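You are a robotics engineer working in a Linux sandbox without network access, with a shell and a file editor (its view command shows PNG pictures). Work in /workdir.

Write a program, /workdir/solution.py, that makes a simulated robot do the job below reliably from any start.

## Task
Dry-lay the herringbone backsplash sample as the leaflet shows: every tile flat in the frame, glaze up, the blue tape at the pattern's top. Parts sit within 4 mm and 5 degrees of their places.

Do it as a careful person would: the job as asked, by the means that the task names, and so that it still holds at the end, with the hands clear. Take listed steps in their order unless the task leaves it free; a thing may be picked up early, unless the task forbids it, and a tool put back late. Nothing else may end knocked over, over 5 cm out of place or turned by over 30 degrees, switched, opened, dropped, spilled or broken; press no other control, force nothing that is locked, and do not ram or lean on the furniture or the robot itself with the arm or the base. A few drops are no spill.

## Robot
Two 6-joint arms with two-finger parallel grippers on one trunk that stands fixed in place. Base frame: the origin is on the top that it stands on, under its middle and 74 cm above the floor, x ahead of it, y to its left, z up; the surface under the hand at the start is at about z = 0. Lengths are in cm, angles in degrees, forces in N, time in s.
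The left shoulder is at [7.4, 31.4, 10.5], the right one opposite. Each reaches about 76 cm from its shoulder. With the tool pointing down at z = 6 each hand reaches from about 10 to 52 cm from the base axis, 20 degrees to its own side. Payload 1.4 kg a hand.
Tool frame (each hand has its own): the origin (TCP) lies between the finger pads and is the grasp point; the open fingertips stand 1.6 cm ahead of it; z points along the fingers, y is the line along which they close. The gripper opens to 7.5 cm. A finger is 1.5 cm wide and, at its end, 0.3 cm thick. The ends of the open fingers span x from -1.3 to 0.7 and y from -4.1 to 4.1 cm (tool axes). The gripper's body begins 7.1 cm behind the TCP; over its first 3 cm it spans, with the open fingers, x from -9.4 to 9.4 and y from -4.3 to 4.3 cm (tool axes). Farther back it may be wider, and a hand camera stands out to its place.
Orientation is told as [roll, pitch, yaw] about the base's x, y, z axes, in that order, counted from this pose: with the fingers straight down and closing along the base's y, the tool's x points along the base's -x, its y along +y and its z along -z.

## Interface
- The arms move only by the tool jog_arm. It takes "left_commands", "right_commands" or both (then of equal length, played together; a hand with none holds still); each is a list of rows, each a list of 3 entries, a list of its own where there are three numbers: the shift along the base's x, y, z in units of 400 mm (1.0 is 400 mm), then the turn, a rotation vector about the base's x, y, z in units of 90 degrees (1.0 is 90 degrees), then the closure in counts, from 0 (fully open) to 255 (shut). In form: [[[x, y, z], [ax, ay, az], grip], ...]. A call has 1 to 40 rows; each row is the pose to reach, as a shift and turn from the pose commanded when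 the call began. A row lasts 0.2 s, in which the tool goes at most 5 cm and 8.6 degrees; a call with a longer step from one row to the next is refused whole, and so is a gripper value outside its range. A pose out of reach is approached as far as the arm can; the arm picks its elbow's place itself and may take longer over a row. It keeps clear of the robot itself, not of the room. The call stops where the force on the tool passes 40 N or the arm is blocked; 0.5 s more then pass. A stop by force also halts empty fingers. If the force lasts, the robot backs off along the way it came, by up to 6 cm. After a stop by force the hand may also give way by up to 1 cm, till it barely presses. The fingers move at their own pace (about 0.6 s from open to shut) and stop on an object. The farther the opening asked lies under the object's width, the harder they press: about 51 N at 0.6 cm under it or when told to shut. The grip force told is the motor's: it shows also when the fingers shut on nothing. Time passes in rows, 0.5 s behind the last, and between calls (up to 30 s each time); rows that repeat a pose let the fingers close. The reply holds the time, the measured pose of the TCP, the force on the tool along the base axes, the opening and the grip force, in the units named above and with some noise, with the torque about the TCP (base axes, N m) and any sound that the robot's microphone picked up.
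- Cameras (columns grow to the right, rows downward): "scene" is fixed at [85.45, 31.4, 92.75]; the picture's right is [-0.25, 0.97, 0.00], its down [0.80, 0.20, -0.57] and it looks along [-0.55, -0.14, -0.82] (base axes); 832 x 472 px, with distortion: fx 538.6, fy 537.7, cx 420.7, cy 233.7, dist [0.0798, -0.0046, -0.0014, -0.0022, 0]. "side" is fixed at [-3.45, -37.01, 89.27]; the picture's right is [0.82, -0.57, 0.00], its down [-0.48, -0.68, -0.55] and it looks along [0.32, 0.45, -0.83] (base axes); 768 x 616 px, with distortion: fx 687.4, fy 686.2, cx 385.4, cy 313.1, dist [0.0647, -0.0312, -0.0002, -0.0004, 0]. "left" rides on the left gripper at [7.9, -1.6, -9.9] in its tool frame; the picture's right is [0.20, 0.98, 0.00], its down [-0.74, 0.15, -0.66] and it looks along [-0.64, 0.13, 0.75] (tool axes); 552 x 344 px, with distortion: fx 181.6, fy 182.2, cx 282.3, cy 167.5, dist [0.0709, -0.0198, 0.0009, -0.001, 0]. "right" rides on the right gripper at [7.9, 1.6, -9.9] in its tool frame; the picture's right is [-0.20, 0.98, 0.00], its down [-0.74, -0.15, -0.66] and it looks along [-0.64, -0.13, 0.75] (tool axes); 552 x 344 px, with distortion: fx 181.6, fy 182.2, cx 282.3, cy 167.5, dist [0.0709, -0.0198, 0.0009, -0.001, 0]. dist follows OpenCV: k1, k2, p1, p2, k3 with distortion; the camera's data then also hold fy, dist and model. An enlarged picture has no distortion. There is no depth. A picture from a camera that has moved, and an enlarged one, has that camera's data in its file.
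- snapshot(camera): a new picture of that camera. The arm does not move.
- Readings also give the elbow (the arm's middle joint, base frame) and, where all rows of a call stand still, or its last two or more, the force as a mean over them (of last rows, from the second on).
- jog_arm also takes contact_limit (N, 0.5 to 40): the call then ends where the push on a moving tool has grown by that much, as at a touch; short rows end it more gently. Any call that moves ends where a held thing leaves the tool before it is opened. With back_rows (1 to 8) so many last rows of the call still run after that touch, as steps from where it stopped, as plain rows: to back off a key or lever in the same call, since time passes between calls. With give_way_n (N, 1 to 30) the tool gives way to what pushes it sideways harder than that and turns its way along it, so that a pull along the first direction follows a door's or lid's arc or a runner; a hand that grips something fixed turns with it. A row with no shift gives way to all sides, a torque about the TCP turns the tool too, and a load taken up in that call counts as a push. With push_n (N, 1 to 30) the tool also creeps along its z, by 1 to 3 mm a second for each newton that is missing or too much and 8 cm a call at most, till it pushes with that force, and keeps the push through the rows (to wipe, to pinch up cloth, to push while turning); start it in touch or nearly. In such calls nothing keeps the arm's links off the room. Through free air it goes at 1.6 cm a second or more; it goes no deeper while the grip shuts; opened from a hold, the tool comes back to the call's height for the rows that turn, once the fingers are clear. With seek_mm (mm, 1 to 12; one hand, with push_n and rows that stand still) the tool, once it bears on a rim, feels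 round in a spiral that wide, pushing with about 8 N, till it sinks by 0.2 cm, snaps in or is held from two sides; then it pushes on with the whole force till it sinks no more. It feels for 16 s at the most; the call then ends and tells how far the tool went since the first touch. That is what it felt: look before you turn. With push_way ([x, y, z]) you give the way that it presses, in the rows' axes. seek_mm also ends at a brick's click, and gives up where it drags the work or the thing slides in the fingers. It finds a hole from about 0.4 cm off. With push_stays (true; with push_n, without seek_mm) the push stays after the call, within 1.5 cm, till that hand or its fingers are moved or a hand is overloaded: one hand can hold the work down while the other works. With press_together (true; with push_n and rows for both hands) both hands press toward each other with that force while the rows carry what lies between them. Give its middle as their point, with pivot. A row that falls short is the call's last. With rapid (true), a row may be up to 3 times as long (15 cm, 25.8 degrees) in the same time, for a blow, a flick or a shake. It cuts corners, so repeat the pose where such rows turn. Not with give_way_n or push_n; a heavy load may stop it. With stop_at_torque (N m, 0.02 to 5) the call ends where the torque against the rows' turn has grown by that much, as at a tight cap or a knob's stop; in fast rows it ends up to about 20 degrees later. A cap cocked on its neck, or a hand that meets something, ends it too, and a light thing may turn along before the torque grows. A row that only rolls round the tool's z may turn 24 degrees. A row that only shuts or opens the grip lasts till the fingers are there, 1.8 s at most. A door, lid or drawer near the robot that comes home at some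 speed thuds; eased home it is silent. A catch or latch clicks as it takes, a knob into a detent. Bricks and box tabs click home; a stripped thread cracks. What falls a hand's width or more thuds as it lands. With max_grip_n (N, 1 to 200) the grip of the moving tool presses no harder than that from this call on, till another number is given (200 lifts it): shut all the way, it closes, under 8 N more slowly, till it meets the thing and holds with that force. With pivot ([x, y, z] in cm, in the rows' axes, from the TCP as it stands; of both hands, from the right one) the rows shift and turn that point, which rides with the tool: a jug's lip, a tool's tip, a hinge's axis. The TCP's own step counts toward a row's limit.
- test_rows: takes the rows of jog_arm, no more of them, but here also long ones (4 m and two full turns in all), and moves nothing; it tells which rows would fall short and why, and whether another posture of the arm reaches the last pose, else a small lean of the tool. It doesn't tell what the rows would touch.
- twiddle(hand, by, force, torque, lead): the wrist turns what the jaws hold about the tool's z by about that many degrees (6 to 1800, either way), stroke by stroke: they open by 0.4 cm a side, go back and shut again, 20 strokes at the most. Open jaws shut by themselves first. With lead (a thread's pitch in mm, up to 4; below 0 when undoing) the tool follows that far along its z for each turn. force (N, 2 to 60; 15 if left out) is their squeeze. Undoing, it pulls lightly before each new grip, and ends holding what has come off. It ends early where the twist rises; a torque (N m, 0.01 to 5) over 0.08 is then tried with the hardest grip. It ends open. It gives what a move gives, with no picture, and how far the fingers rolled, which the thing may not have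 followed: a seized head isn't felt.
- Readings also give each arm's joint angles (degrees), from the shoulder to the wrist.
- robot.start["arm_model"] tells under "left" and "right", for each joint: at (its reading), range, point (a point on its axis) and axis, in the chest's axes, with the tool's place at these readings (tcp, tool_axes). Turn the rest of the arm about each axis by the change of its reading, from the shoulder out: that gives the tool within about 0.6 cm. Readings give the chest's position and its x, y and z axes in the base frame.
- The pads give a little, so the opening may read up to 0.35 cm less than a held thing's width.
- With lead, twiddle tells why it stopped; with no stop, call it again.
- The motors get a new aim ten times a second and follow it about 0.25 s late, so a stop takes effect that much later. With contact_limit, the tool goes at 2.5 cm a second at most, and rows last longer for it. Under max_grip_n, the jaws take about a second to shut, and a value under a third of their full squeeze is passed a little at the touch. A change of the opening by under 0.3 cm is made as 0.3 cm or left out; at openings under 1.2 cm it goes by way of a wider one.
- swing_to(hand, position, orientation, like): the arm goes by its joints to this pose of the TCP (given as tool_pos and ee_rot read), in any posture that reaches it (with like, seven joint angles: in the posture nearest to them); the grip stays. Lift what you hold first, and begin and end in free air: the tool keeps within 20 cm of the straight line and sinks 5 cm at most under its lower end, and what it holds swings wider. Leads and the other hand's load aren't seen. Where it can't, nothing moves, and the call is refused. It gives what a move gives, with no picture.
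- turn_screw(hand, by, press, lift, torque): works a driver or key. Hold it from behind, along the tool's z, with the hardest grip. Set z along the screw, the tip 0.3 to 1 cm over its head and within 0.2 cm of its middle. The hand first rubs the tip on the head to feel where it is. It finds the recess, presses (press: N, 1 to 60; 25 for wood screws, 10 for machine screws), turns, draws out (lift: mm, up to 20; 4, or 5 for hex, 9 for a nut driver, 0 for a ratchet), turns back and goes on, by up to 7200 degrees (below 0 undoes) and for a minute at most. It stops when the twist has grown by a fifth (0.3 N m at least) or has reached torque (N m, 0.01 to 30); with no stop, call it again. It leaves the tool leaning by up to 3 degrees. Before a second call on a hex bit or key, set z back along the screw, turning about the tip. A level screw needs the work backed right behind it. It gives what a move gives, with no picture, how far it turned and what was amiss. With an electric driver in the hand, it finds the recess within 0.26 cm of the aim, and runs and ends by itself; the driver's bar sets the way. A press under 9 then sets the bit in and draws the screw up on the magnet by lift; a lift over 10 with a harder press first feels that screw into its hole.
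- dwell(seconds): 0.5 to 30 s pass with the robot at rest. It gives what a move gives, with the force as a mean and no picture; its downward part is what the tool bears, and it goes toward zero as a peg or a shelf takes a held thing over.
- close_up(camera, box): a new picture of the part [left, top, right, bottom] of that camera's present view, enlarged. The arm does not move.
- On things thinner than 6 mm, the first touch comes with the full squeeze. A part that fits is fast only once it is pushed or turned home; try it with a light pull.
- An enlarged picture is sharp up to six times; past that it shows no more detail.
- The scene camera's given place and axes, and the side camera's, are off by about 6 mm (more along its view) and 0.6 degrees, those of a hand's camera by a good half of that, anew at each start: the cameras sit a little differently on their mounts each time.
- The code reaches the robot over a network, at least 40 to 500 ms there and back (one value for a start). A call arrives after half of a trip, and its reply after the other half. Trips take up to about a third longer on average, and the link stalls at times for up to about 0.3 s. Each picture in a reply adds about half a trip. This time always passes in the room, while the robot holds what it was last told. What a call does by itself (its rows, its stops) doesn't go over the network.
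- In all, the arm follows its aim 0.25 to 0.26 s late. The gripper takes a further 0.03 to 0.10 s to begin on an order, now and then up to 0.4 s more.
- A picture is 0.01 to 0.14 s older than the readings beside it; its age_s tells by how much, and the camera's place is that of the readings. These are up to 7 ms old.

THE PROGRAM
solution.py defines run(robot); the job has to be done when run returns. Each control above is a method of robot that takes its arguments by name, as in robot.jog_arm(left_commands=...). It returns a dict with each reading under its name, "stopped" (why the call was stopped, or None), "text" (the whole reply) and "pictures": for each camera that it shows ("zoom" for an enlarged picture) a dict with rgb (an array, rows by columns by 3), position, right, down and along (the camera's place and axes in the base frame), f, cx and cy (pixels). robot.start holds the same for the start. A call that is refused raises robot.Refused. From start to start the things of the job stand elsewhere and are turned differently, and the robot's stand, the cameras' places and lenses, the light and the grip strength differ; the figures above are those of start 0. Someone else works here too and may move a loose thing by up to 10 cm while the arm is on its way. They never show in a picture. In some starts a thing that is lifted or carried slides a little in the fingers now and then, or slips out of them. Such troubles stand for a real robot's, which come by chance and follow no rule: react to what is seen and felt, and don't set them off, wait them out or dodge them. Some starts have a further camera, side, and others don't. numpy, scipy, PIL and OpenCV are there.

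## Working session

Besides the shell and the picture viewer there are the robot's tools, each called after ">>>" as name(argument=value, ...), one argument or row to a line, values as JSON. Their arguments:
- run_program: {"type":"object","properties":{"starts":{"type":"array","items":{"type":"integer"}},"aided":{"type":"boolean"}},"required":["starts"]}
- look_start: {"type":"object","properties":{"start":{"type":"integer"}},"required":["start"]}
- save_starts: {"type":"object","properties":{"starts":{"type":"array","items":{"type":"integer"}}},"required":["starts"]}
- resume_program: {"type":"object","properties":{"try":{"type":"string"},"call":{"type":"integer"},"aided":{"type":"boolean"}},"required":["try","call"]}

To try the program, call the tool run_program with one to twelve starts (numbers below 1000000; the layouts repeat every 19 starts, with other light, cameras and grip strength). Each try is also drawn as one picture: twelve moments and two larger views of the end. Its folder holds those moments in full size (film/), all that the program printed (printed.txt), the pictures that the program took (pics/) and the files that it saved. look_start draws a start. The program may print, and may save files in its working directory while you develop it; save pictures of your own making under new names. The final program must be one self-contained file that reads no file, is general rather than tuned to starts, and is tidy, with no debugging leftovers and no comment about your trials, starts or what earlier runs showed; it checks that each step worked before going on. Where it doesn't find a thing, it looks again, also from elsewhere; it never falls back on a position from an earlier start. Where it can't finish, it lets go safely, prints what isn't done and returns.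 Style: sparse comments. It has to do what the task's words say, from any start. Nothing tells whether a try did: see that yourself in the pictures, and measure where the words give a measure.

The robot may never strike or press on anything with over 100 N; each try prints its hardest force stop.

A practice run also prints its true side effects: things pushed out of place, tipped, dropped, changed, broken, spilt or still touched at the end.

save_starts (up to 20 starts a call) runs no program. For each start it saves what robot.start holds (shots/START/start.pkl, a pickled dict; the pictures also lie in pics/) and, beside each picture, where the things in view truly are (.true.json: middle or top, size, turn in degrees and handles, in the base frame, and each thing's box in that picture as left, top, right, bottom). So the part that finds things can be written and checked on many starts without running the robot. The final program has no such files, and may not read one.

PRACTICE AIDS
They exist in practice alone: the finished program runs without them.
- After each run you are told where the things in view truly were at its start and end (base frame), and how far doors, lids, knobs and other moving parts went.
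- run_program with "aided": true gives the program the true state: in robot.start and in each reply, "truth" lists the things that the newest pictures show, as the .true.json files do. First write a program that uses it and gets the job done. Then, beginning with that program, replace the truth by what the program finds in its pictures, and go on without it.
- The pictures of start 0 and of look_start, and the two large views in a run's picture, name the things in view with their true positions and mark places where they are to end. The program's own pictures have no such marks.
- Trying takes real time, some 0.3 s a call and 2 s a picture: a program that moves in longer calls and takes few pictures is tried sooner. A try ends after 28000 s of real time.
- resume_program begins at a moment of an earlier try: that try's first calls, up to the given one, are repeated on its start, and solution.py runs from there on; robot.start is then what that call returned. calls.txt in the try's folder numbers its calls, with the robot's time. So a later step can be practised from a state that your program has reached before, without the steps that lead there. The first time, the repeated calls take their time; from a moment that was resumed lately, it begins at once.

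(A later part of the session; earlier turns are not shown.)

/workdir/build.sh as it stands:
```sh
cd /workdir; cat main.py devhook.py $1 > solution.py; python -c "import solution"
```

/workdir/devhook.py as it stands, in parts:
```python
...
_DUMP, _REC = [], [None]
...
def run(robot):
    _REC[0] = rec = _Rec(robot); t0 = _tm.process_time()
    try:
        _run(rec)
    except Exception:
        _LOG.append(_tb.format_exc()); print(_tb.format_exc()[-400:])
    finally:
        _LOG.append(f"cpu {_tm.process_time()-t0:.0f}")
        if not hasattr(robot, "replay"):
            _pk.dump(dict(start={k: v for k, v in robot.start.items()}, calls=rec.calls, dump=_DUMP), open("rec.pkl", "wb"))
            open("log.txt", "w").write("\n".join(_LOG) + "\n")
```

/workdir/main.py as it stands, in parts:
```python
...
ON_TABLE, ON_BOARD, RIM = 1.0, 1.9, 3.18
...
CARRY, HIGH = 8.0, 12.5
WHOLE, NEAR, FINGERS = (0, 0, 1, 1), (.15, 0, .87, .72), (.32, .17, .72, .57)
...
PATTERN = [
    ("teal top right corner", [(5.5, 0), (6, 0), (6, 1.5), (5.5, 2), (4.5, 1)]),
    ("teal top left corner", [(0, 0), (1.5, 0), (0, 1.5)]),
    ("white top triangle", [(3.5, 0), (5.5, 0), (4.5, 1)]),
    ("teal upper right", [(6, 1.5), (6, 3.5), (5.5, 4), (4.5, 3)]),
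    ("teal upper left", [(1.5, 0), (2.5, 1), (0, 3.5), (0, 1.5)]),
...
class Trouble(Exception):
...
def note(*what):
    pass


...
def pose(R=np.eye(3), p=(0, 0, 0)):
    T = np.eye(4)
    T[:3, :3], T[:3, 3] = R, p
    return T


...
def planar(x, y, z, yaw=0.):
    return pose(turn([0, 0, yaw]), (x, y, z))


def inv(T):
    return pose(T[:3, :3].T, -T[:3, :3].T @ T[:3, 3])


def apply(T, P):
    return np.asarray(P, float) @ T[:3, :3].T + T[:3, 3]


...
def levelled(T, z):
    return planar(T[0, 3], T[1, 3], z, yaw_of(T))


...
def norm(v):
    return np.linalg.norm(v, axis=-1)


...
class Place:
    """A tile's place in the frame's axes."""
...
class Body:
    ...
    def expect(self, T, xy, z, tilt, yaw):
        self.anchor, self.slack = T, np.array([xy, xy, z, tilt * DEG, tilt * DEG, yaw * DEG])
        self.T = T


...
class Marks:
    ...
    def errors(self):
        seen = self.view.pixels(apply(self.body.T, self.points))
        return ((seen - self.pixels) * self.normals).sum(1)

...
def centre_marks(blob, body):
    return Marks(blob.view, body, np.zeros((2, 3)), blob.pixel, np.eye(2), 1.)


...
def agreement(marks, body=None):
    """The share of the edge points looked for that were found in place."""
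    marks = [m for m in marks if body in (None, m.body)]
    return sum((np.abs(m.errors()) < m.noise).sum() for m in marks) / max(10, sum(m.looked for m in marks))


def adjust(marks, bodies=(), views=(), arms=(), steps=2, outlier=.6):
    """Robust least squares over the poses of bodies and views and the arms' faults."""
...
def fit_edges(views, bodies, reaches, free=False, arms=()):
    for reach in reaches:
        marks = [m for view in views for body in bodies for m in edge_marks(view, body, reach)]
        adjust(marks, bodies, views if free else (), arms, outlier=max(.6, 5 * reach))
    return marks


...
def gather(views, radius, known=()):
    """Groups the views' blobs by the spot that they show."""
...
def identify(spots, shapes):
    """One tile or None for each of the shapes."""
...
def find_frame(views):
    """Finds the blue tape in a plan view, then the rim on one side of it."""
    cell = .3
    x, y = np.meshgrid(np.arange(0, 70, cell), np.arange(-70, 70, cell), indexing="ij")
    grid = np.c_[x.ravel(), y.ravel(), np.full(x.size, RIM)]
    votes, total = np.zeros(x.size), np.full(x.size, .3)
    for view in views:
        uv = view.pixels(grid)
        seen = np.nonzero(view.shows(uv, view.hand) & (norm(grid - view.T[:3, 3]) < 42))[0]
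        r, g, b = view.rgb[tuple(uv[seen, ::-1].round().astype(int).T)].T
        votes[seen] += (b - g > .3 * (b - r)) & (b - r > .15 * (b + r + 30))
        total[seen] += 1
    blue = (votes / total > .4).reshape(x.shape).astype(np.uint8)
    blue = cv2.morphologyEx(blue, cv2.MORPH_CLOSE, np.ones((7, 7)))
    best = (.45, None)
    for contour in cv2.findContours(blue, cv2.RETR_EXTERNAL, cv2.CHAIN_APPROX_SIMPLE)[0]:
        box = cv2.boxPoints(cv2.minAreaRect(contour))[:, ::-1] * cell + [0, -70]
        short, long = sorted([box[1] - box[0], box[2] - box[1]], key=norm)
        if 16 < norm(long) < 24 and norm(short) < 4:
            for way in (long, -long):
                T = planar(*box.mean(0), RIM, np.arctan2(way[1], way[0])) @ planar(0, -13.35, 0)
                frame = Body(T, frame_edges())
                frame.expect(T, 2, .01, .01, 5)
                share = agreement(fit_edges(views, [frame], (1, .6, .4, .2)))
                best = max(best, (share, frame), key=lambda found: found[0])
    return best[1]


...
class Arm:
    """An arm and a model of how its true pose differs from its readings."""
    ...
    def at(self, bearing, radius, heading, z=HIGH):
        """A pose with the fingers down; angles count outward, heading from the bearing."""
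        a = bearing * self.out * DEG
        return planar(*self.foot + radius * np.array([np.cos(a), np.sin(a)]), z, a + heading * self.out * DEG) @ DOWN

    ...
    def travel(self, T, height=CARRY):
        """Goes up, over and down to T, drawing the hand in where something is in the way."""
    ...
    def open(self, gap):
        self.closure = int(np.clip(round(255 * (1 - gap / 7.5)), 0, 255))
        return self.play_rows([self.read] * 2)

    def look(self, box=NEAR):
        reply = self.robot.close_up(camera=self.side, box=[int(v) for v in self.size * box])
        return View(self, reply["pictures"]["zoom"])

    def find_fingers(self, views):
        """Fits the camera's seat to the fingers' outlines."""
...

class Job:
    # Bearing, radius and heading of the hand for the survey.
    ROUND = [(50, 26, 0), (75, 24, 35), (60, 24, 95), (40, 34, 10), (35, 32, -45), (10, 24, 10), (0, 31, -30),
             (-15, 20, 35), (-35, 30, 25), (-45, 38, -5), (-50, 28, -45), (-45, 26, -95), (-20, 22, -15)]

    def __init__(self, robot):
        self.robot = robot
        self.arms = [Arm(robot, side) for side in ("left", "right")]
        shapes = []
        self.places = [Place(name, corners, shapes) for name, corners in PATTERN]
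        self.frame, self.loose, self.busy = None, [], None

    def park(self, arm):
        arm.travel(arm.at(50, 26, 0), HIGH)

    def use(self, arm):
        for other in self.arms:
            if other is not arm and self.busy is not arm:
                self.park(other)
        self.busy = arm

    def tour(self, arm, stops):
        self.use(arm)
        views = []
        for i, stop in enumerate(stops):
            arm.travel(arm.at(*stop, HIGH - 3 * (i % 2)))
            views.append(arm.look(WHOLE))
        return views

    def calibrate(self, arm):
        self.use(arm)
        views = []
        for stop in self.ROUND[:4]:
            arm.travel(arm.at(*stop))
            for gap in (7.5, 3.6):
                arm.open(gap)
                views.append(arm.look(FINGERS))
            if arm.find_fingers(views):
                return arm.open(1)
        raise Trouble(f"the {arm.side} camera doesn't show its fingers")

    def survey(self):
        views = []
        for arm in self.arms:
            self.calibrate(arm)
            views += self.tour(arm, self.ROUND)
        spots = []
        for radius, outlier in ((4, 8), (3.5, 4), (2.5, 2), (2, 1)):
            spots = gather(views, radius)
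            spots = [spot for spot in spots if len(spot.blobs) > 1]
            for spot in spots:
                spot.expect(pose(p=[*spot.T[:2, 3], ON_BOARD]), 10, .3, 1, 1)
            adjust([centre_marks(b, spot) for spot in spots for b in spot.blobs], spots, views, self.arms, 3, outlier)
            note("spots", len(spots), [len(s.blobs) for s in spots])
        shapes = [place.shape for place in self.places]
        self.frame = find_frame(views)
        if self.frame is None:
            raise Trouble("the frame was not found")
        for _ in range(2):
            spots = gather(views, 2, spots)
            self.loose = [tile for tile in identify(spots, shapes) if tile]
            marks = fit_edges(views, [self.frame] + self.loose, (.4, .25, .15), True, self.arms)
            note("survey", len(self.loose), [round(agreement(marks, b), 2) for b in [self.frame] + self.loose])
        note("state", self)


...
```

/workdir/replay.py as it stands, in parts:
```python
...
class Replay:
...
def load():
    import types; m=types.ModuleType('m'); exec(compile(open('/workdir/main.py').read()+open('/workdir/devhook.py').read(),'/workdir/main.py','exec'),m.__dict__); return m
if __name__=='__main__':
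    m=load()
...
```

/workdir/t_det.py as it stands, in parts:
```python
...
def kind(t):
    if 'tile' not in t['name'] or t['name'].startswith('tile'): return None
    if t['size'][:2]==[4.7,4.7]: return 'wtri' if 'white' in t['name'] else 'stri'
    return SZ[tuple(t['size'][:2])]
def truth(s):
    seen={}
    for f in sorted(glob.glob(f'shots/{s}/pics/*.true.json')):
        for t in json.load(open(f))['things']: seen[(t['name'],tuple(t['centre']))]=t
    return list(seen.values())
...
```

>>> run_program(
  starts=[0,4,2],
)

```text
start 0: the program ran to its end; ended at 126 s after 71 calls; force stops 0; side effects: none; picture: runs/008_start0/film.png
truly, at the start (base frame, cm): tile sample frame middle [29.5, 19.5, 2.1], turned -90.0 degrees; white triangle tile middle [23.1, 60.5, 1.4], turned -31.0 degrees; teal triangle tile middle [48.9, 53.1, 0.9], turned -140.0 degrees; teal cut tile middle [35.3, -20.6, 1.4], turned 140.0 degrees; white cut tile middle [33.5, 42.7, 1.4], turned -90.0 degrees; teal cut tile middle [33.5, -2.4, 1.4], turned -90.0 degrees; teal cut tile middle [41.5, 0.1, 1.4], turned -90.0 degrees; white whole tile middle [25.5, 42.7, 1.4], turned -90.0 degrees; teal cut tile middle [15.3, 43.4, 1.4], turned 55.0 degrees; teal cut tile middle [46.4, -11.7, 1.4], turned -98.0 degrees; white whole tile middle [25.5, -3.7, 1.4], turned -90.0 degrees; teal cut tile middle [13.7, -2.0, 1.4], turned -149.0 degrees; white cut tile middle [41.5, 40.2, 1.4], turned -90.0 degrees; teal triangle tile middle [14.2, -16.3, 1.4], turned 153.0 degrees; teal triangle tile middle [37.1, 57.4, 1.4], turned 107.0 degrees; tile parts board middle [29.5, 19.5, 0.5], turned -90.0 degrees
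truly, at the end (base frame, cm): tile sample frame middle [29.5, 19.5, 2.1], turned -90.0 degrees; white triangle tile middle [23.1, 60.5, 1.4], turned -31.0 degrees; teal triangle tile middle [48.9, 53.1, 0.9], turned -140.0 degrees; teal cut tile middle [35.3, -20.6, 1.4], turned 140.0 degrees; white cut tile middle [33.5, 42.7, 1.4], turned -90.0 degrees; teal cut tile middle [35.3, -11.3, 1.4], turned -90.0 degrees; teal cut tile middle [41.5, 0.1, 1.4], turned -90.0 degrees; white whole tile middle [25.5, 42.7, 1.4], turned -90.0 degrees; teal cut tile middle [15.3, 43.4, 1.4], turned 55.0 degrees; teal cut tile middle [46.4, -11.7, 1.4], turned -98.0 degrees; white whole tile middle [25.5, -3.7, 1.4], turned -90.0 degrees; teal cut tile middle [13.7, -2.0, 1.4], turned -149.0 degrees; white cut tile middle [41.5, 40.2, 1.4], turned -90.0 degrees; teal triangle tile middle [14.2, -16.3, 1.4], turned 153.0 degrees; teal triangle tile middle [37.1, 57.4, 1.4], turned 107.0 degrees; tile parts board middle [29.5, 19.5, 0.5], turned -90.0 degrees

start 4: the program ran to its end; ended at 131 s after 71 calls; force stops 0; side effects: none; picture: runs/008_start4/film.png
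truly, at the start (base frame, cm): tile sample frame middle [33.5, -25.3, 2.1], turned -89.0 degrees; white triangle tile middle [24.6, 19.1, 1.4], turned 125.0 degrees; teal triangle tile middle [46.1, 11.5, 1.4], turned -122.0 degrees; teal cut tile middle [36.3, -66.8, 1.4], turned -178.0 degrees; white cut tile middle [37.2, -2.1, 1.4], turned -89.0 degrees; teal cut tile middle [37.8, -47.1, 1.4], turned -89.0 degrees; teal cut tile middle [45.8, -44.5, 1.4], turned -89.0 degrees; white whole tile middle [29.2, -2.1, 1.4], turned -89.0 degrees; teal cut tile middle [21.2, -3.5, 1.4], turned -89.0 degrees; teal cut tile middle [45.9, -55.0, 1.4], turned -89.0 degrees; white whole tile middle [29.8, -48.6, 1.4], turned -89.0 degrees; teal cut tile middle [18.5, -42.5, 1.4], turned -3.0 degrees; white cut tile middle [45.3, -4.5, 1.4], turned -89.0 degrees; teal triangle tile middle [19.0, -66.5, 1.4], turned 127.0 degrees; teal triangle tile middle [37.1, 10.8, 1.4], turned -89.0 degrees; black bar pull middle [23.0, 55.0, 8.5], turned -95.0 degrees
truly, at the end (base frame, cm): tile sample frame middle [33.5, -25.3, 2.1], turned -89.0 degrees; white triangle tile middle [24.6, 19.1, 1.4], turned 125.0 degrees; teal triangle tile middle [46.1, 11.5, 1.4], turned -122.0 degrees; teal cut tile middle [36.3, -66.8, 1.4], turned -178.0 degrees; white cut tile middle [37.2, -2.1, 1.4], turned -89.0 degrees; teal cut tile middle [37.8, -47.1, 1.4], turned -89.0 degrees; teal cut tile middle [45.8, -44.5, 1.4], turned -89.0 degrees; white whole tile middle [29.2, -2.1, 1.4], turned -89.0 degrees; teal cut tile middle [21.2, -3.5, 1.4], turned -89.0 degrees; teal cut tile middle [45.9, -55.0, 1.4], turned -89.0 degrees; white whole tile middle [29.8, -48.6, 1.4], turned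 -89.0 degrees; teal cut tile middle [18.5, -42.5, 1.4], turned -3.0 degrees; white cut tile middle [45.3, -4.5, 1.4], turned -89.0 degrees; teal triangle tile middle [19.0, -66.5, 1.4], turned 127.0 degrees; teal triangle tile middle [37.1, 10.8, 1.4], turned -89.0 degrees; black bar pull middle [23.0, 55.0, 8.5], turned -95.0 degrees

start 2: the program ran to its end; ended at 121 s after 71 calls; force stops 0; side effects: none; picture: runs/008_start2/film.png
truly, at the start (base frame, cm): tile sample frame middle [29.5, 14.5, 2.1], turned -90.0 degrees; white triangle tile middle [18.4, 55.2, 1.4], turned -13.0 degrees; teal triangle tile middle [48.8, 51.9, 0.9], turned -120.0 degrees; teal cut tile middle [33.5, -19.7, 1.4], turned -90.0 degrees; white cut tile middle [33.5, 37.7, 1.4], turned -90.0 degrees; teal cut tile middle [33.5, -7.4, 1.4], turned -90.0 degrees; teal cut tile middle [41.5, -4.9, 1.4], turned -90.0 degrees; white whole tile middle [23.8, 40.9, 1.4], turned 119.0 degrees; teal cut tile middle [13.4, 42.1, 1.4], turned -81.0 degrees; teal cut tile middle [43.8, -17.1, 1.4], turned -90.0 degrees; white whole tile middle [25.5, -8.7, 1.4], turned -90.0 degrees; teal cut tile middle [15.1, -5.2, 1.4], turned 103.0 degrees; white cut tile middle [41.5, 35.2, 1.4], turned -90.0 degrees; teal triangle tile middle [-2.1, -14.6, 0.5], turned 171.0 degrees; teal triangle tile middle [30.6, 57.6, 1.4], turned -43.0 degrees; tile parts board middle [29.5, 14.5, 0.5], turned -90.0 degrees
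truly, at the end (base frame, cm): tile sample frame middle [29.5, 14.5, 2.1], turned -90.0 degrees; white triangle tile middle [18.4, 55.2, 1.4], turned -13.0 degrees; teal triangle tile middle [48.8, 51.9, 0.9], turned -120.0 degrees; teal cut tile middle [33.5, -19.7, 1.4], turned -90.0 degrees; white cut tile middle [33.5, 37.7, 1.4], turned -90.0 degrees; teal cut tile middle [33.5, -7.4, 1.4], turned -90.0 degrees; teal cut tile middle [41.5, -4.9, 1.4], turned -90.0 degrees; white whole tile middle [23.8, 40.9, 1.4], turned 119.0 degrees; teal cut tile middle [13.4, 42.1, 1.4], turned -81.0 degrees; teal cut tile middle [43.8, -17.1, 1.4], turned -90.0 degrees; white whole tile middle [25.5, -8.7, 1.4], turned -90.0 degrees; teal cut tile middle [15.1, -5.2, 1.4], turned 103.0 degrees; white cut tile middle [41.5, 35.2, 1.4], turned -90.0 degrees; teal triangle tile middle [-2.1, -14.6, 0.5], turned 171.0 degrees; teal triangle tile middle [30.6, 57.6, 1.4], turned -43.0 degrees; tile parts board middle [29.5, 14.5, 0.5], turned -90.0 degrees
```

```bash
cd /workdir && cat runs/008_start{0,4,2}/log.txt; python - <<'E'
from t_det import *
for s in range(19):
    d=pickle.load(open(f'shots/{s}/start.pkl','rb'))
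    tr=truth(s); f=[t for t in tr if t['name']=='tile sample frame'][0]
    print(s,f['centre'][:2],np.round(d['left_tool_pos']),np.round(d['right_tool_pos']),[(t['name'],t['centre'],t['size']) for t in tr if 'tile' not in t['name']],[(kind(t),t['centre'],t['tilt']) for t in tr if kind(t) and (t['tilt'] or t['centre'][2]<1.3)])
E
```

```text
0 [29.5, 19.5] [22. 51. 12.] [ 40. -30.  13.] [] [('TL', [48.9, 53.1, 0.9], 18)]
1 [34.5, 14.5] [40. 30. 12.] [ 40. -30.  13.] [] [('TL', [53.9, 48.3, 0.9], 18)]
2 [29.5, 14.5] [24. 49. 14.] [ 40. -30.  13.] [] [('TL', [48.8, 51.9, 0.9], 19), ('TL', [-2.1, -14.6, 0.5], 0)]
3 [34.5, 14.5] [40. 30. 13.] [ 40. -30.  13.] [] [('wtri', [7.5, 43.2, 0.5], 0)]
4 [33.5, -25.3] [40. 30. 11.] [ 16. -54.  13.] [('black bar pull', [23.0, 55.0, 8.5], [15.6, 3.6, 1.1])] []
5 [34.5, 14.5] [40. 30. 13.] [ 40. -30.  13.] [] [('wtri', [21.6, 58.3, 1.5], 27), ('TL', [53.3, 51.0, 1.0], 19), ('L3', [15.3, -2.2, 1.1], 10)]
6 [34.5, -25.5] [40. 30. 13.] [ 16. -54.  13.] [('black bar pull', [23.0, 55.0, 8.5], [15.6, 3.6, 1.1])] []
7 [34.5, 14.5] [40. 30. 11.] [ 40. -30.  13.] [] [('L1', [16.7, 37.3, 1.3], 15)]
8 [31.9, 15.8] [25. 49. 13.] [ 40. -30.  13.] [] []
9 [34.5, -25.5] [40. 30. 13.] [ 16. -54.  13.] [('black bar pull', [23.0, 55.0, 8.5], [15.6, 3.6, 1.1])] [('TL', [54.2, 11.1, 0.8], 17)]
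10 [29.5, 19.5] [22. 51. 12.] [ 40. -30.  13.] [] []
11 [34.5, 14.5] [40. 30. 13.] [ 40. -30.  13.] [] []
12 [34.5, -25.5] [40. 30. 13.] [ 16. -54.  13.] [] [('L1', [10.0, -9.8, 0.5], 0)]
13 [34.5, -25.5] [40. 30. 13.] [ 16. -54.  13.] [] [('TL', [52.5, 7.7, 1.4], 35), ('L3', [15.8, -42.4, 1.2], 8)]
14 [34.5, 14.5] [40. 30. 12.] [ 40. -30.  13.] [] [('wtri', [10.2, 48.0, 0.5], 0), ('L3', [15.0, -5.7, 1.2], 7)]
15 [34.5, 14.5] [40. 30. 13.] [ 40. -30.  13.] [] [('R1', [53.1, -16.4, 1.1], 16)]
16 [34.5, 14.5] [40. 30. 12.] [ 40. -30.  13.] [] [('TL', [52.5, 53.0, 1.3], 31), ('TL', [13.7, -19.5, 0.5], 0)]
17 [33.4, 15.2] [40. 30. 12.] [ 40. -30.  13.] [] [('TL', [52.9, 51.2, 0.9], 20)]
18 [34.5, -25.5] [40. 30. 13.] [ 16. -54.  13.] [('black bar pull', [23.0, 55.0, 8.5], [15.6, 3.6, 1.1])] [('TL', [54.0, 5.2, 0.5], 0), ('TL', [3.6, -45.2, 0.5], 0)]cat: runs/008_start0/log.txt: No such file or directory
cat: runs/008_start4/log.txt: No such file or directory
cat: runs/008_start2/log.txt: No such file or directory
```

View /workdir/runs/008_start4/film.png

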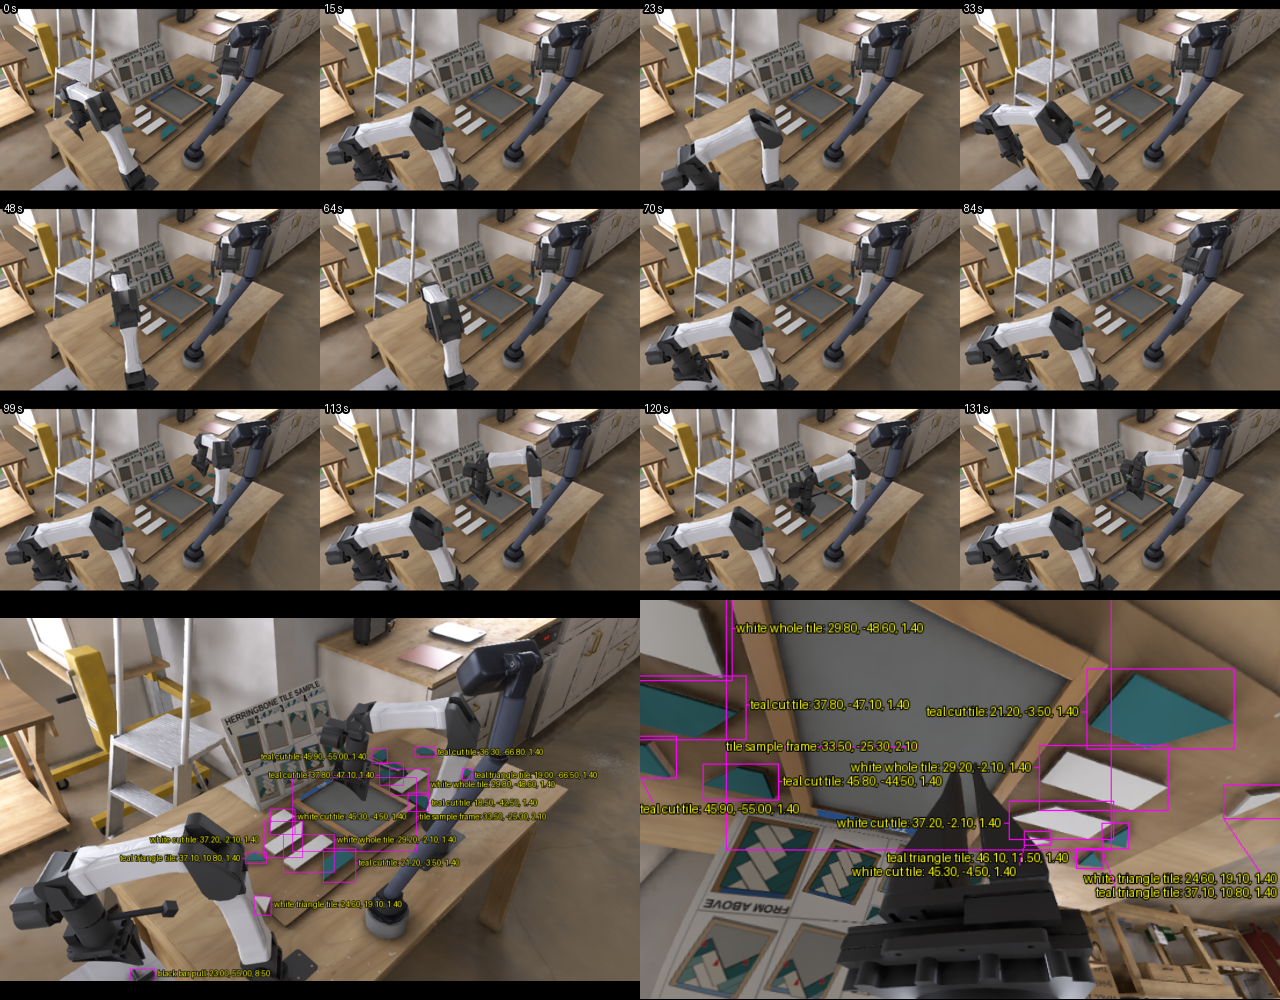

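```bash
cd /workdir
python - <<'E'
s=open('main.py').read()
a=s.index("class Job:")
s=s[:a]+'''class Job:
    # Bearing, radius and heading of the hand for the survey.
    INBOARD = [(5, 24, 15), (-5, 31, -30), (-15, 20, 40), (-30, 30, 35), (-45, 40, -5), (-45, 34, -50),
               (-45, 26, -95), (-60, 24, -50), (-25, 22, -10)]
    OUTBOARD = [(15, 28, 20), (35, 32, -45), (40, 36, 5), (50, 25, 10), (60, 24, 95), (72, 24, 40)]

    def __init__(self, robot):
        self.robot = robot
        self.arms = [Arm(robot, side) for side in ("left", "right")]
        shapes = []
        self.places = [Place(name, corners, shapes) for name, corners in PATTERN]
        self.frame, self.loose, self.busy = None, [], None

    def park(self, arm):
        arm.travel(arm.at(25, 18, 0, 17), HIGH)

    def use(self, arm):
        for other in self.arms:
            if other is not arm and self.busy is not arm:
                self.park(other)
        self.busy = arm

    def tour(self, arm, stops):
        self.use(arm)
        views = []
        for i, stop in enumerate(stops):
            arm.travel(arm.at(*stop, HIGH - 3 * (i % 2)))
            views.append(arm.look(WHOLE))
        return views

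    def calibrate(self, arm):
        self.use(arm)
        views = []
        for stop in self.INBOARD[:4]:
            arm.travel(arm.at(*stop))
            for gap in (7.5, 3.6):
                arm.open(gap)
                views.append(arm.look(FINGERS))
            if arm.find_fingers(views):
                return arm.open(1)
        raise Trouble(f"the {arm.side} camera doesn't show its fingers")

    def align(self, views):
        """Calibrates the arms roughly, so that their views agree on where the blobs are."""
        for radius, outlier in ((4, 8), (3.5, 4), (2.5, 2), (2, 1)):
            spots = [spot for spot in gather(views, radius) if len(spot.blobs) > 1]
            for spot in spots:
                spot.expect(pose(p=[*spot.T[:2, 3], ON_BOARD]), 10, .3, 1, 1)
            adjust([centre_marks(b, spot) for spot in spots for b in spot.blobs], spots, views, self.arms, 3, outlier)
        note("spots", len(spots), [len(s.blobs) for s in spots])
        return spots

    def survey(self):
        views = []
        for arm in self.arms:
            self.calibrate(arm)
            views += self.tour(arm, self.INBOARD)
        self.align(views)
        self.frame = find_frame(views)
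        if self.frame is None:
            raise Trouble("the frame was not found")
        self.arms.sort(key=lambda arm: norm(arm.foot - self.frame.T[:2, 3]))
        views += self.tour(self.arms[0], self.OUTBOARD)
        spots = self.align(views)
        shapes = [place.shape for place in self.places]
        for _ in range(2):
            spots = gather(views, 2, spots)
            self.loose = [tile for tile in identify(spots, shapes) if tile]
            marks = fit_edges(views, [self.frame] + self.loose, (.4, .25, .15), True, self.arms)
            note("survey", len(self.loose), [round(agreement(marks, b), 2) for b in [self.frame] + self.loose])
        note("state", self)


def run(robot):
    job = Job(robot)
    job.survey()
'''
open('main.py','w').write(s)
s=open('devhook.py').read().replace('if not hasattr(robot, "replay"):','if type(robot).__name__ != "Replay":')
open('devhook.py','w').write(s)
E
sh build.sh; cat runs/008_start0/printed.txt | tail -5
```

```text
(no output)
```

>>> run_program(
  starts=[0,13,2,5],
)

```text
start 0: the program ran to its end; ended at 115 s after 64 calls; force stops 0; side effects: none; picture: runs/009_start0/film.png
truly, at the start (base frame, cm): tile sample frame middle [29.5, 19.5, 2.1], turned -90.0 degrees; white triangle tile middle [23.1, 60.5, 1.4], turned -31.0 degrees; teal triangle tile middle [48.9, 53.1, 0.9], turned -140.0 degrees; teal cut tile middle [35.3, -20.6, 1.4], turned 140.0 degrees; white cut tile middle [33.5, 42.7, 1.4], turned -90.0 degrees; teal cut tile middle [33.5, -2.4, 1.4], turned -90.0 degrees; teal cut tile middle [41.5, 0.1, 1.4], turned -90.0 degrees; white whole tile middle [25.5, 42.7, 1.4], turned -90.0 degrees; teal cut tile middle [15.3, 43.4, 1.4], turned 55.0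 degrees; teal cut tile middle [46.4, -11.7, 1.4], turned -98.0 degrees; white whole tile middle [25.5, -3.7, 1.4], turned -90.0 degrees; teal cut tile middle [13.7, -2.0, 1.4], turned -149.0 degrees; white cut tile middle [41.5, 40.2, 1.4], turned -90.0 degrees; teal triangle tile middle [14.2, -16.3, 1.4], turned 153.0 degrees; teal triangle tile middle [37.1, 57.4, 1.4], turned 107.0 degrees; tile parts board middle [29.5, 19.5, 0.5], turned -90.0 degrees
truly, at the end (base frame, cm): tile sample frame middle [29.5, 19.5, 2.1], turned -90.0 degrees; white triangle tile middle [23.1, 60.5, 1.4], turned -31.0 degrees; teal triangle tile middle [48.9, 53.1, 0.9], turned -140.0 degrees; teal cut tile middle [35.3, -20.6, 1.4], turned 140.0 degrees; white cut tile middle [33.5, 42.7, 1.4], turned -90.0 degrees; teal cut tile middle [33.5, -2.4, 1.4], turned -90.0 degrees; teal cut tile middle [41.5, 0.1, 1.4], turned -90.0 degrees; white whole tile middle [25.5, 42.7, 1.4], turned -90.0 degrees; teal cut tile middle [15.3, 43.4, 1.4], turned 55.0 degrees; teal cut tile middle [46.4, -11.7, 1.4], turned -98.0 degrees; white whole tile middle [25.5, -3.7, 1.4], turned -90.0 degrees; teal cut tile middle [13.7, -2.0, 1.4], turned -149.0 degrees; white cut tile middle [41.5, 40.2, 1.4], turned -90.0 degrees; teal triangle tile middle [14.2, -16.3, 1.4], turned 153.0 degrees; teal triangle tile middle [37.1, 57.4, 1.4], turned 107.0 degrees; tile parts board middle [29.5, 19.5, 0.5], turned -90.0 degrees

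start 13: the program ran to its end; ended at 106 s after 63 calls; force stops 0; side effects: none; picture: runs/009_start13/film.png
truly, at the start (base frame, cm): tile sample frame middle [34.5, -25.5, 2.1], turned -90.0 degrees; white triangle tile middle [30.0, 13.9, 1.4], turned 48.0 degrees; teal triangle tile middle [52.5, 7.7, 1.4], turned 79.0 degrees; teal cut tile middle [38.5, -59.7, 1.4], turned -90.0 degrees; white cut tile middle [38.5, -2.3, 1.4], turned -90.0 degrees; teal cut tile middle [38.5, -47.4, 1.4], turned -90.0 degrees; teal cut tile middle [46.5, -44.9, 1.4], turned -90.0 degrees; white whole tile middle [30.5, -2.3, 1.4], turned -90.0 degrees; teal cut tile middle [22.5, -3.6, 1.4], turned -90.0 degrees; teal cut tile middle [49.4, -57.4, 1.4], turned -130.0 degrees; white whole tile middle [30.5, -48.7, 1.4], turned -90.0 degrees; teal cut tile middle [15.8, -42.4, 1.2], turned 0.0 degrees; white cut tile middle [46.5, -4.8, 1.4], turned -90.0 degrees; teal triangle tile middle [18.0, -59.4, 1.4], turned -114.0 degrees; teal triangle tile middle [41.7, 15.4, 1.4], turned -170.0 degrees; tile parts board middle [34.5, -25.5, 0.5], turned -90.0 degrees
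truly, at the end (base frame, cm): tile sample frame middle [34.5, -25.5, 2.1], turned -90.0 degrees; white triangle tile middle [30.0, 13.9, 1.4], turned 48.0 degrees; teal triangle tile middle [52.5, 7.7, 1.4], turned 79.0 degrees; teal cut tile middle [38.5, -59.7, 1.4], turned -90.0 degrees; white cut tile middle [38.5, -2.3, 1.4], turned -90.0 degrees; teal cut tile middle [38.5, -47.4, 1.4], turned -90.0 degrees; teal cut tile middle [46.5, -44.9, 1.4], turned -90.0 degrees; white whole tile middle [30.5, -2.3, 1.4], turned -90.0 degrees; teal cut tile middle [22.5, -3.6, 1.4], turned -90.0 degrees; teal cut tile middle [49.4, -57.4, 1.4], turned -130.0 degrees; white whole tile middle [30.5, -48.7, 1.4], turned -90.0 degrees; teal cut tile middle [15.8, -42.4, 1.2], turned 0.0 degrees; white cut tile middle [46.5, -4.8, 1.4], turned -90.0 degrees; teal triangle tile middle [18.0, -59.4, 1.4], turned -114.0 degrees; teal triangle tile middle [41.7, 15.4, 1.4], turned -170.0 degrees; tile parts board middle [34.5, -25.5, 0.5], turned -90.0 degrees

start 2: the program ran to its end; ended at 110 s after 64 calls; force stops 0; side effects: none; picture: runs/009_start2/film.png
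truly, at the start (base frame, cm): tile sample frame middle [29.5, 14.5, 2.1], turned -90.0 degrees; white triangle tile middle [18.4, 55.2, 1.4], turned -13.0 degrees; teal triangle tile middle [48.8, 51.9, 0.9], turned -120.0 degrees; teal cut tile middle [33.5, -19.7, 1.4], turned -90.0 degrees; white cut tile middle [33.5, 37.7, 1.4], turned -90.0 degrees; teal cut tile middle [33.5, -7.4, 1.4], turned -90.0 degrees; teal cut tile middle [41.5, -4.9, 1.4], turned -90.0 degrees; white whole tile middle [23.8, 40.9, 1.4], turned 119.0 degrees; teal cut tile middle [13.4, 42.1, 1.4], turned -81.0 degrees; teal cut tile middle [43.8, -17.1, 1.4], turned -90.0 degrees; white whole tile middle [25.5, -8.7, 1.4], turned -90.0 degrees; teal cut tile middle [15.1, -5.2, 1.4], turned 103.0 degrees; white cut tile middle [41.5, 35.2, 1.4], turned -90.0 degrees; teal triangle tile middle [-2.1, -14.6, 0.5], turned 171.0 degrees; teal triangle tile middle [30.6, 57.6, 1.4], turned -43.0 degrees; tile parts board middle [29.5, 14.5, 0.5], turned -90.0 degrees
truly, at the end (base frame, cm): tile sample frame middle [29.5, 14.5, 2.1], turned -90.0 degrees; white triangle tile middle [18.4, 55.2, 1.4], turned -13.0 degrees; teal triangle tile middle [48.8, 51.9, 0.9], turned -120.0 degrees; teal cut tile middle [33.5, -19.7, 1.4], turned -90.0 degrees; white cut tile middle [33.5, 37.7, 1.4], turned -90.0 degrees; teal cut tile middle [33.5, -7.4, 1.4], turned -90.0 degrees; teal cut tile middle [41.5, -4.9, 1.4], turned -90.0 degrees; white whole tile middle [23.8, 40.9, 1.4], turned 119.0 degrees; teal cut tile middle [13.4, 42.1, 1.4], turned -81.0 degrees; teal cut tile middle [43.8, -17.1, 1.4], turned -90.0 degrees; white whole tile middle [25.5, -8.7, 1.4], turned -90.0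 degrees; teal cut tile middle [15.1, -5.2, 1.4], turned 103.0 degrees; white cut tile middle [41.5, 35.2, 1.4], turned -90.0 degrees; teal triangle tile middle [-2.1, -14.6, 0.5], turned 171.0 degrees; teal triangle tile middle [30.6, 57.6, 1.4], turned -43.0 degrees; tile parts board middle [29.5, 14.5, 0.5], turned -90.0 degrees

start 5: the program ran to its end; ended at 115 s after 64 calls; force stops 0; side effects: none; picture: runs/009_start5/film.png
truly, at the start (base frame, cm): tile sample frame middle [34.5, 14.5, 2.1], turned -90.0 degrees; white triangle tile middle [21.6, 58.3, 1.5], turned -87.0 degrees; teal triangle tile middle [53.3, 51.0, 1.0], turned -112.0 degrees; teal cut tile middle [38.5, -19.7, 1.4], turned -90.0 degrees; white cut tile middle [38.5, 37.7, 1.4], turned -90.0 degrees; teal cut tile middle [38.5, -7.4, 1.4], turned -90.0 degrees; teal cut tile middle [46.5, -4.9, 1.4], turned -90.0 degrees; white whole tile middle [30.5, 37.7, 1.4], turned -90.0 degrees; teal cut tile middle [20.1, 35.9, 1.4], turned -124.0 degrees; teal cut tile middle [46.5, -15.3, 1.4], turned -90.0 degrees; white whole tile middle [30.5, -8.7, 1.4], turned -90.0 degrees; teal cut tile middle [15.3, -2.2, 1.1], turned -103.0 degrees; white cut tile middle [46.5, 35.2, 1.4], turned -90.0 degrees; teal triangle tile middle [23.7, -23.7, 1.4], turned 41.0 degrees; teal triangle tile middle [37.4, 59.4, 1.4], turned -130.0 degrees; tile parts board middle [34.5, 14.5, 0.5], turned -90.0 degrees
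truly, at the end (base frame, cm): tile sample frame middle [34.5, 14.5, 2.1], turned -90.0 degrees; white triangle tile middle [21.6, 58.3, 1.5], turned -87.0 degrees; teal triangle tile middle [53.3, 51.0, 1.0], turned -112.0 degrees; teal cut tile middle [38.5, -19.7, 1.4], turned -90.0 degrees; white cut tile middle [38.5, 37.7, 1.4], turned -90.0 degrees; teal cut tile middle [38.5, -7.4, 1.4], turned -90.0 degrees; teal cut tile middle [46.5, -4.9, 1.4], turned -90.0 degrees; white whole tile middle [30.5, 37.7, 1.4], turned -90.0 degrees; teal cut tile middle [20.1, 35.9, 1.4], turned -124.0 degrees; teal cut tile middle [46.5, -15.3, 1.4], turned -90.0 degrees; white whole tile middle [30.5, -8.7, 1.4], turned -90.0 degrees; teal cut tile middle [15.3, -2.2, 1.1], turned -103.0 degrees; white cut tile middle [46.5, 35.2, 1.4], turned -90.0 degrees; teal triangle tile middle [23.7, -23.7, 1.4], turned 41.0 degrees; teal triangle tile middle [37.4, 59.4, 1.4], turned -130.0 degrees; black bar pull middle [23.0, 95.0, 8.5], turned -95.0 degrees
```

```bash
cd /workdir && cat > ev_survey.py <<'E'
import sys,numpy as np
from replay import *
from t_det import truth,kind
AREA={'pent':21.8,'TL':12.7,'wtri':11.1,'R1':23.1,'L1':47.1,'W1':59.1,'W2':71.0,'W4':35.1,'L3':45.8,'stri':11.1}
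def report(m,d,s):
    tr=truth(s%19); f=[t for t in tr if t['name']=='tile sample frame'][0]
    G=m.planar(*f['centre'][:2],0,np.radians(f['yaw']))@m.inv(m.levelled(d['frame'],0))
    out=[]; left=[t for t in tr if kind(t)]
    for col,area,T,P in d['loose']:
        T=G@T; t=min(left,key=lambda t:m.norm(T[:2,3]-t['centre'][:2])); Y=m.planar(0,0,0,np.radians(t['yaw']))
        q=m.apply(m.inv(Y)@T,np.r_[P,P-[0,0,1]]); c=m.apply(Y,(q.max(0)+q.min(0))/2); e=c-t['centre']; tilt=np.degrees(np.arccos(min(1,T[2,2])))
        if abs(AREA[kind(t)]-area)>.15 or np.abs(e).max()>.13 or abs(tilt-t['tilt'])>1.5: out.append(f"{kind(t)}{'' if abs(AREA[kind(t)]-area)<.15 else ' WRONG'+str(area)} {t['centre']} e{e} tilt {tilt:.0f}/{t['tilt']}")
    print('  ',len(d['loose']),'gauge',G[:2,3],*out,sep=' | ')
if __name__=='__main__':
  for r in sys.argv[1:]:
    m=load(); m.Job.finish=lambda s:None
    if hasattr(m.Job,'work'): m.Job.work=lambda s:None
    try: m.run(Replay(r))
    except End: pass
    print(r,*m._LOG,sep='\n   ')
    if m._DUMP: report(m,m._DUMP[0],int(r.split('start')[1]))
E
python ev_survey.py runs/009_start{0,13,2,5}
```

```text
runs/009_start0
   6 fingers left [ 0.   -0.12 -0.09  0.   -0.   -0.  ] 0.9
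   31 fingers right [-0.2   0.13  0.06  0.   -0.   -0.  ] 0.97
   50 spots 10 [2, 10, 4, 3, 2, 4, 10, 2, 3, 2]
   64 spots 15 [2, 10, 4, 3, 5, 5, 2, 3, 2, 4, 10, 2, 2, 3, 2]
   64 survey 14 [(1.0), (1.0), (0.97), (1.0), (0.99), (1.0), (1.0), (0.97), (1.0), (1.0), (1.0), (0.95), (1.0), (1.0), (0.98)]
   64 survey 14 [(1.0), (1.0), (0.98), (1.0), (0.99), (1.0), (1.0), (0.94), (0.97), (1.0), (1.0), (0.95), (1.0), (1.0), (0.98)]
   cpu 6
   | 14 | gauge | [ 1.37 -0.12] | TL [48.9, 53.1, 0.9] e[0.01 0.2  0.35] tilt 15/18
runs/009_start13
   6 fingers left [ 0.02 -0.2   0.24  0.   -0.    0.  ] 0.98
   31 fingers right [-0.22  0.04  0.64 -0.   -0.    0.  ] 0.91
   50 spots 7 [5, 3, 8, 4, 7, 7, 2]
   63 spots 13 [4, 5, 3, 5, 8, 2, 2, 4, 7, 2, 7, 2, 2]
   63 survey 14 [(0.71), (1.0), (1.0), (1.0), (0.99), (1.0), (1.0), (0.99), (1.0), (1.0), (1.0), (0.98), (1.0), (0.8), (0.84)]
   63 survey 14 [(0.74), (1.0), (1.0), (1.0), (0.99), (1.0), (1.0), (0.99), (1.0), (1.0), (1.0), (0.98), (1.0), (0.81), (0.93)]
   cpu 6
   | 14 | gauge | [ 95.47 -50.81] | TL WRONG21.8 [52.5, 7.7, 1.4] e[4.73 0.77 0.01] tilt 0/35 | TL [52.5, 7.7, 1.4] e[25.58  0.38  0.07] tilt 0/35 | R1 WRONG11.1 [49.4, -57.4, 1.4] e[16.55 -7.53  0.21] tilt 2/0 | W4 WRONG23.1 [46.5, -4.8, 1.4] e[ 2.64 -1.2   0.02] tilt 0/0 | R1 WRONG47.1 [49.4, -57.4, 1.4] e[24.93 11.21  0.16] tilt 1/0 | R1 WRONG59.1 [49.4, -57.4, 1.4] e[6.94 7.56 0.21] tilt 0/0 | TL WRONG23.1 [52.5, 7.7, 1.4] e[-7.57 -1.   -0.05] tilt 5/35 | W4 WRONG47.1 [46.5, -4.8, 1.4] e[10.69  1.35 -0.01] tilt 0/0 | TL WRONG71.0 [52.5, 7.7, 1.4] e[12.73 -9.86  0.  ] tilt 0/35 | R1 WRONG35.1 [46.5, -44.9, 1.4] e[ 2.84 -1.25  0.18] tilt 0/0 | TL WRONG45.8 [52.5, 7.7, 1.4] e[ 27.15 -16.19  -0.15] tilt 7/35 | R1 WRONG71.0 [49.4, -57.4, 1.4] e[15.93  8.69  0.18] tilt 1/0 |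 pent WRONG11.1 [38.5, -59.7, 1.4] e[4.82 1.09 0.06] tilt 25/0 | R1 WRONG12.7 [49.4, -57.4, 1.4] e[ 5.86 -7.88  0.17] tilt 6/0
runs/009_start2
   6 fingers left [ 0.48 -0.3  -0.49  0.   -0.   -0.  ] 0.96
   31 fingers right [ 0.2  -0.1  -0.42 -0.   -0.    0.  ] 0.92
   50 spots 14 [8, 5, 5, 3, 2, 9, 2, 3, 2, 2, 2, 2, 2, 2]
   64 spots 16 [8, 6, 5, 6, 5, 5, 3, 3, 9, 2, 3, 2, 2, 4, 2, 2]
   64 survey 14 [(1.0), (1.0), (1.0), (1.0), (0.98), (1.0), (1.0), (0.97), (1.0), (1.0), (1.0), (0.98), (1.0), (1.0), (0.95)]
   64 survey 14 [(1.0), (1.0), (0.95), (1.0), (0.97), (1.0), (1.0), (0.97), (0.98), (1.0), (1.0), (0.97), (1.0), (1.0), (1.0)]
   cpu 7
   | 14 | gauge | [ 0.43 -0.07] | TL [48.8, 51.9, 0.9] e[0.14 0.09 0.42] tilt 18/19 | TL [-2.1, -14.6, 0.5] e[ 0.08  0.   -0.07] tilt 6/0
runs/009_start5
   6 fingers left [ 0.1   0.24  0.12 -0.   -0.    0.  ] 0.92
   31 fingers right [ 0.02 -0.01 -0.34  0.   -0.   -0.  ] 0.95
   50 spots 11 [5, 3, 7, 4, 5, 2, 2, 3, 7, 3, 2]
   64 spots 16 [5, 3, 4, 7, 4, 5, 5, 4, 3, 3, 2, 7, 3, 3, 2, 2]
   64 survey 14 [(1.0), (1.0), (0.98), (1.0), (0.97), (1.0), (1.0), (1.0), (1.0), (1.0), (1.0), (0.97), (1.0), (0.99), (0.94)]
   64 survey 14 [(1.0), (1.0), (0.94), (1.0), (1.0), (1.0), (1.0), (0.97), (0.93), (1.0), (1.0), (0.98), (1.0), (0.99), (0.94)]
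   cpu 6
   | 14 | gauge | [ 0.26 -0.24] | TL [53.3, 51.0, 1.0] e[0.12 0.08 0.24] tilt 18/19 | L3 [15.3, -2.2, 1.1] e[ 0.04 -0.04 -0.17] tilt 6/10
```

```bash
cd /workdir && python - <<'E'
s=open('main.py').read()
s=s.replace("""                share = agreement(fit_edges(views, [frame], (1, .6, .4, .2)))
                best = max(best, (share, frame), key=lambda found: found[0])
    return best[1]""","""                marks = fit_edges(views, [frame], (1, .6, .4, .3))
                count = sum((np.abs(m.errors()) < 2).sum() for m in marks)
                note("frame", frame.T[:2, 3], count, sum(m.looked for m in marks))
                if count > .4 * sum(m.looked for m in marks):
                    best = max(best, (count, frame), key=lambda found: found[0])
    return best[1]""").replace("best = (.45, None)","best = (100, None)")
open('main.py','w').write(s)
E
python ev_survey.py runs/009_start{0,13,2,5} | grep -v -e fingers -e cpu| cut -c1-250
```

```text
runs/009_start0
   50 spots 10 [2, 10, 4, 3, 2, 4, 10, 2, 3, 2]
   50 frame [55.33 19.37] 753 1150
   50 frame [28.14 19.57] 2387 2491
   64 spots 15 [2, 10, 4, 3, 5, 5, 2, 3, 2, 4, 10, 2, 2, 3, 2]
   64 survey 14 [(1.0), (1.0), (0.97), (1.0), (0.99), (1.0), (1.0), (0.97), (1.0), (1.0), (1.0), (0.95), (1.0), (1.0), (0.98)]
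   64 survey 14 [(1.0), (1.0), (0.98), (1.0), (0.99), (1.0), (1.0), (0.94), (0.97), (1.0), (1.0), (0.94), (1.0), (1.0), (0.98)]
   | 14 | gauge | [ 1.37 -0.12] | TL [48.9, 53.1, 0.9] e[0.01 0.2  0.35] tilt 15/18
runs/009_start13
   50 spots 7 [5, 3, 8, 4, 7, 7, 2]
   50 frame [ 60.96 -25.65] 384 517
   50 frame [ 33.77 -25.51] 1774 2145
   63 spots 13 [4, 5, 3, 5, 8, 2, 2, 4, 7, 2, 7, 2, 2]
   63 survey 14 [(0.98), (1.0), (1.0), (1.0), (0.99), (1.0), (1.0), (0.98), (1.0), (1.0), (1.0), (0.98), (1.0), (0.81), (0.84)]
   63 survey 14 [(0.98), (1.0), (1.0), (1.0), (0.99), (1.0), (1.0), (0.99), (1.0), (1.0), (1.0), (0.98), (1.0), (0.82), (0.93)]
   | 14 | gauge | [ 0.4  -0.05] | R1 [49.4, -57.4, 1.4] e[ 0.25 -0.1  -0.03] tilt 5/0 | TL WRONG11.1 [52.5, 7.7, 1.4] e[-0.28  0.02  0.01] tilt 24/35 | stri WRONG12.7 [41.7, 15.4, 1.4] e[ 0.01  0.17 -0.04] tilt 6/0
runs/009_start2
   50 spots 14 [8, 5, 5, 3, 2, 9, 2, 3, 2, 2, 2, 2, 2, 2]
   50 frame [56.25 14.33] 963 1354
   50 frame [29.1  14.57] 2837 2967
   64 spots 16 [8, 6, 5, 6, 5, 5, 3, 3, 9, 2, 3, 2, 2, 4, 2, 2]
   64 survey 14 [(1.0), (1.0), (1.0), (1.0), (0.98), (1.0), (1.0), (0.97), (1.0), (1.0), (1.0), (0.98), (1.0), (1.0), (0.95)]
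   64 survey 14 [(1.0), (1.0), (1.0), (1.0), (0.97), (1.0), (1.0), (0.97), (0.98), (1.0), (1.0), (0.97), (1.0), (1.0), (0.95)]
   | 14 | gauge | [ 0.43 -0.07] | TL [-2.1, -14.6, 0.5] e[ 0.08  0.   -0.07] tilt 6/0 | TL [48.8, 51.9, 0.9] e[0.14 0.09 0.42] tilt 18/19
runs/009_start5
   50 spots 11 [5, 3, 7, 4, 5, 2, 2, 3, 7, 3, 2]
   50 frame [61.29 14.74] 630 854
   50 frame [34.13 14.72] 2562 3055
   64 spots 16 [5, 3, 4, 7, 4, 5, 5, 4, 3, 3, 2, 7, 3, 3, 2, 2]
   64 survey 14 [(1.0), (1.0), (0.98), (1.0), (0.97), (1.0), (1.0), (1.0), (1.0), (1.0), (1.0), (0.97), (1.0), (0.99), (0.94)]
   64 survey 14 [(1.0), (1.0), (0.94), (1.0), (0.97), (1.0), (1.0), (1.0), (0.93), (1.0), (1.0), (0.98), (1.0), (0.99), (0.93)]
   | 14 | gauge | [ 0.26 -0.24] | TL [53.3, 51.0, 1.0] e[0.12 0.08 0.24] tilt 18/19 | L3 [15.3, -2.2, 1.1] e[ 0.04 -0.04 -0.17] tilt 6/10
```

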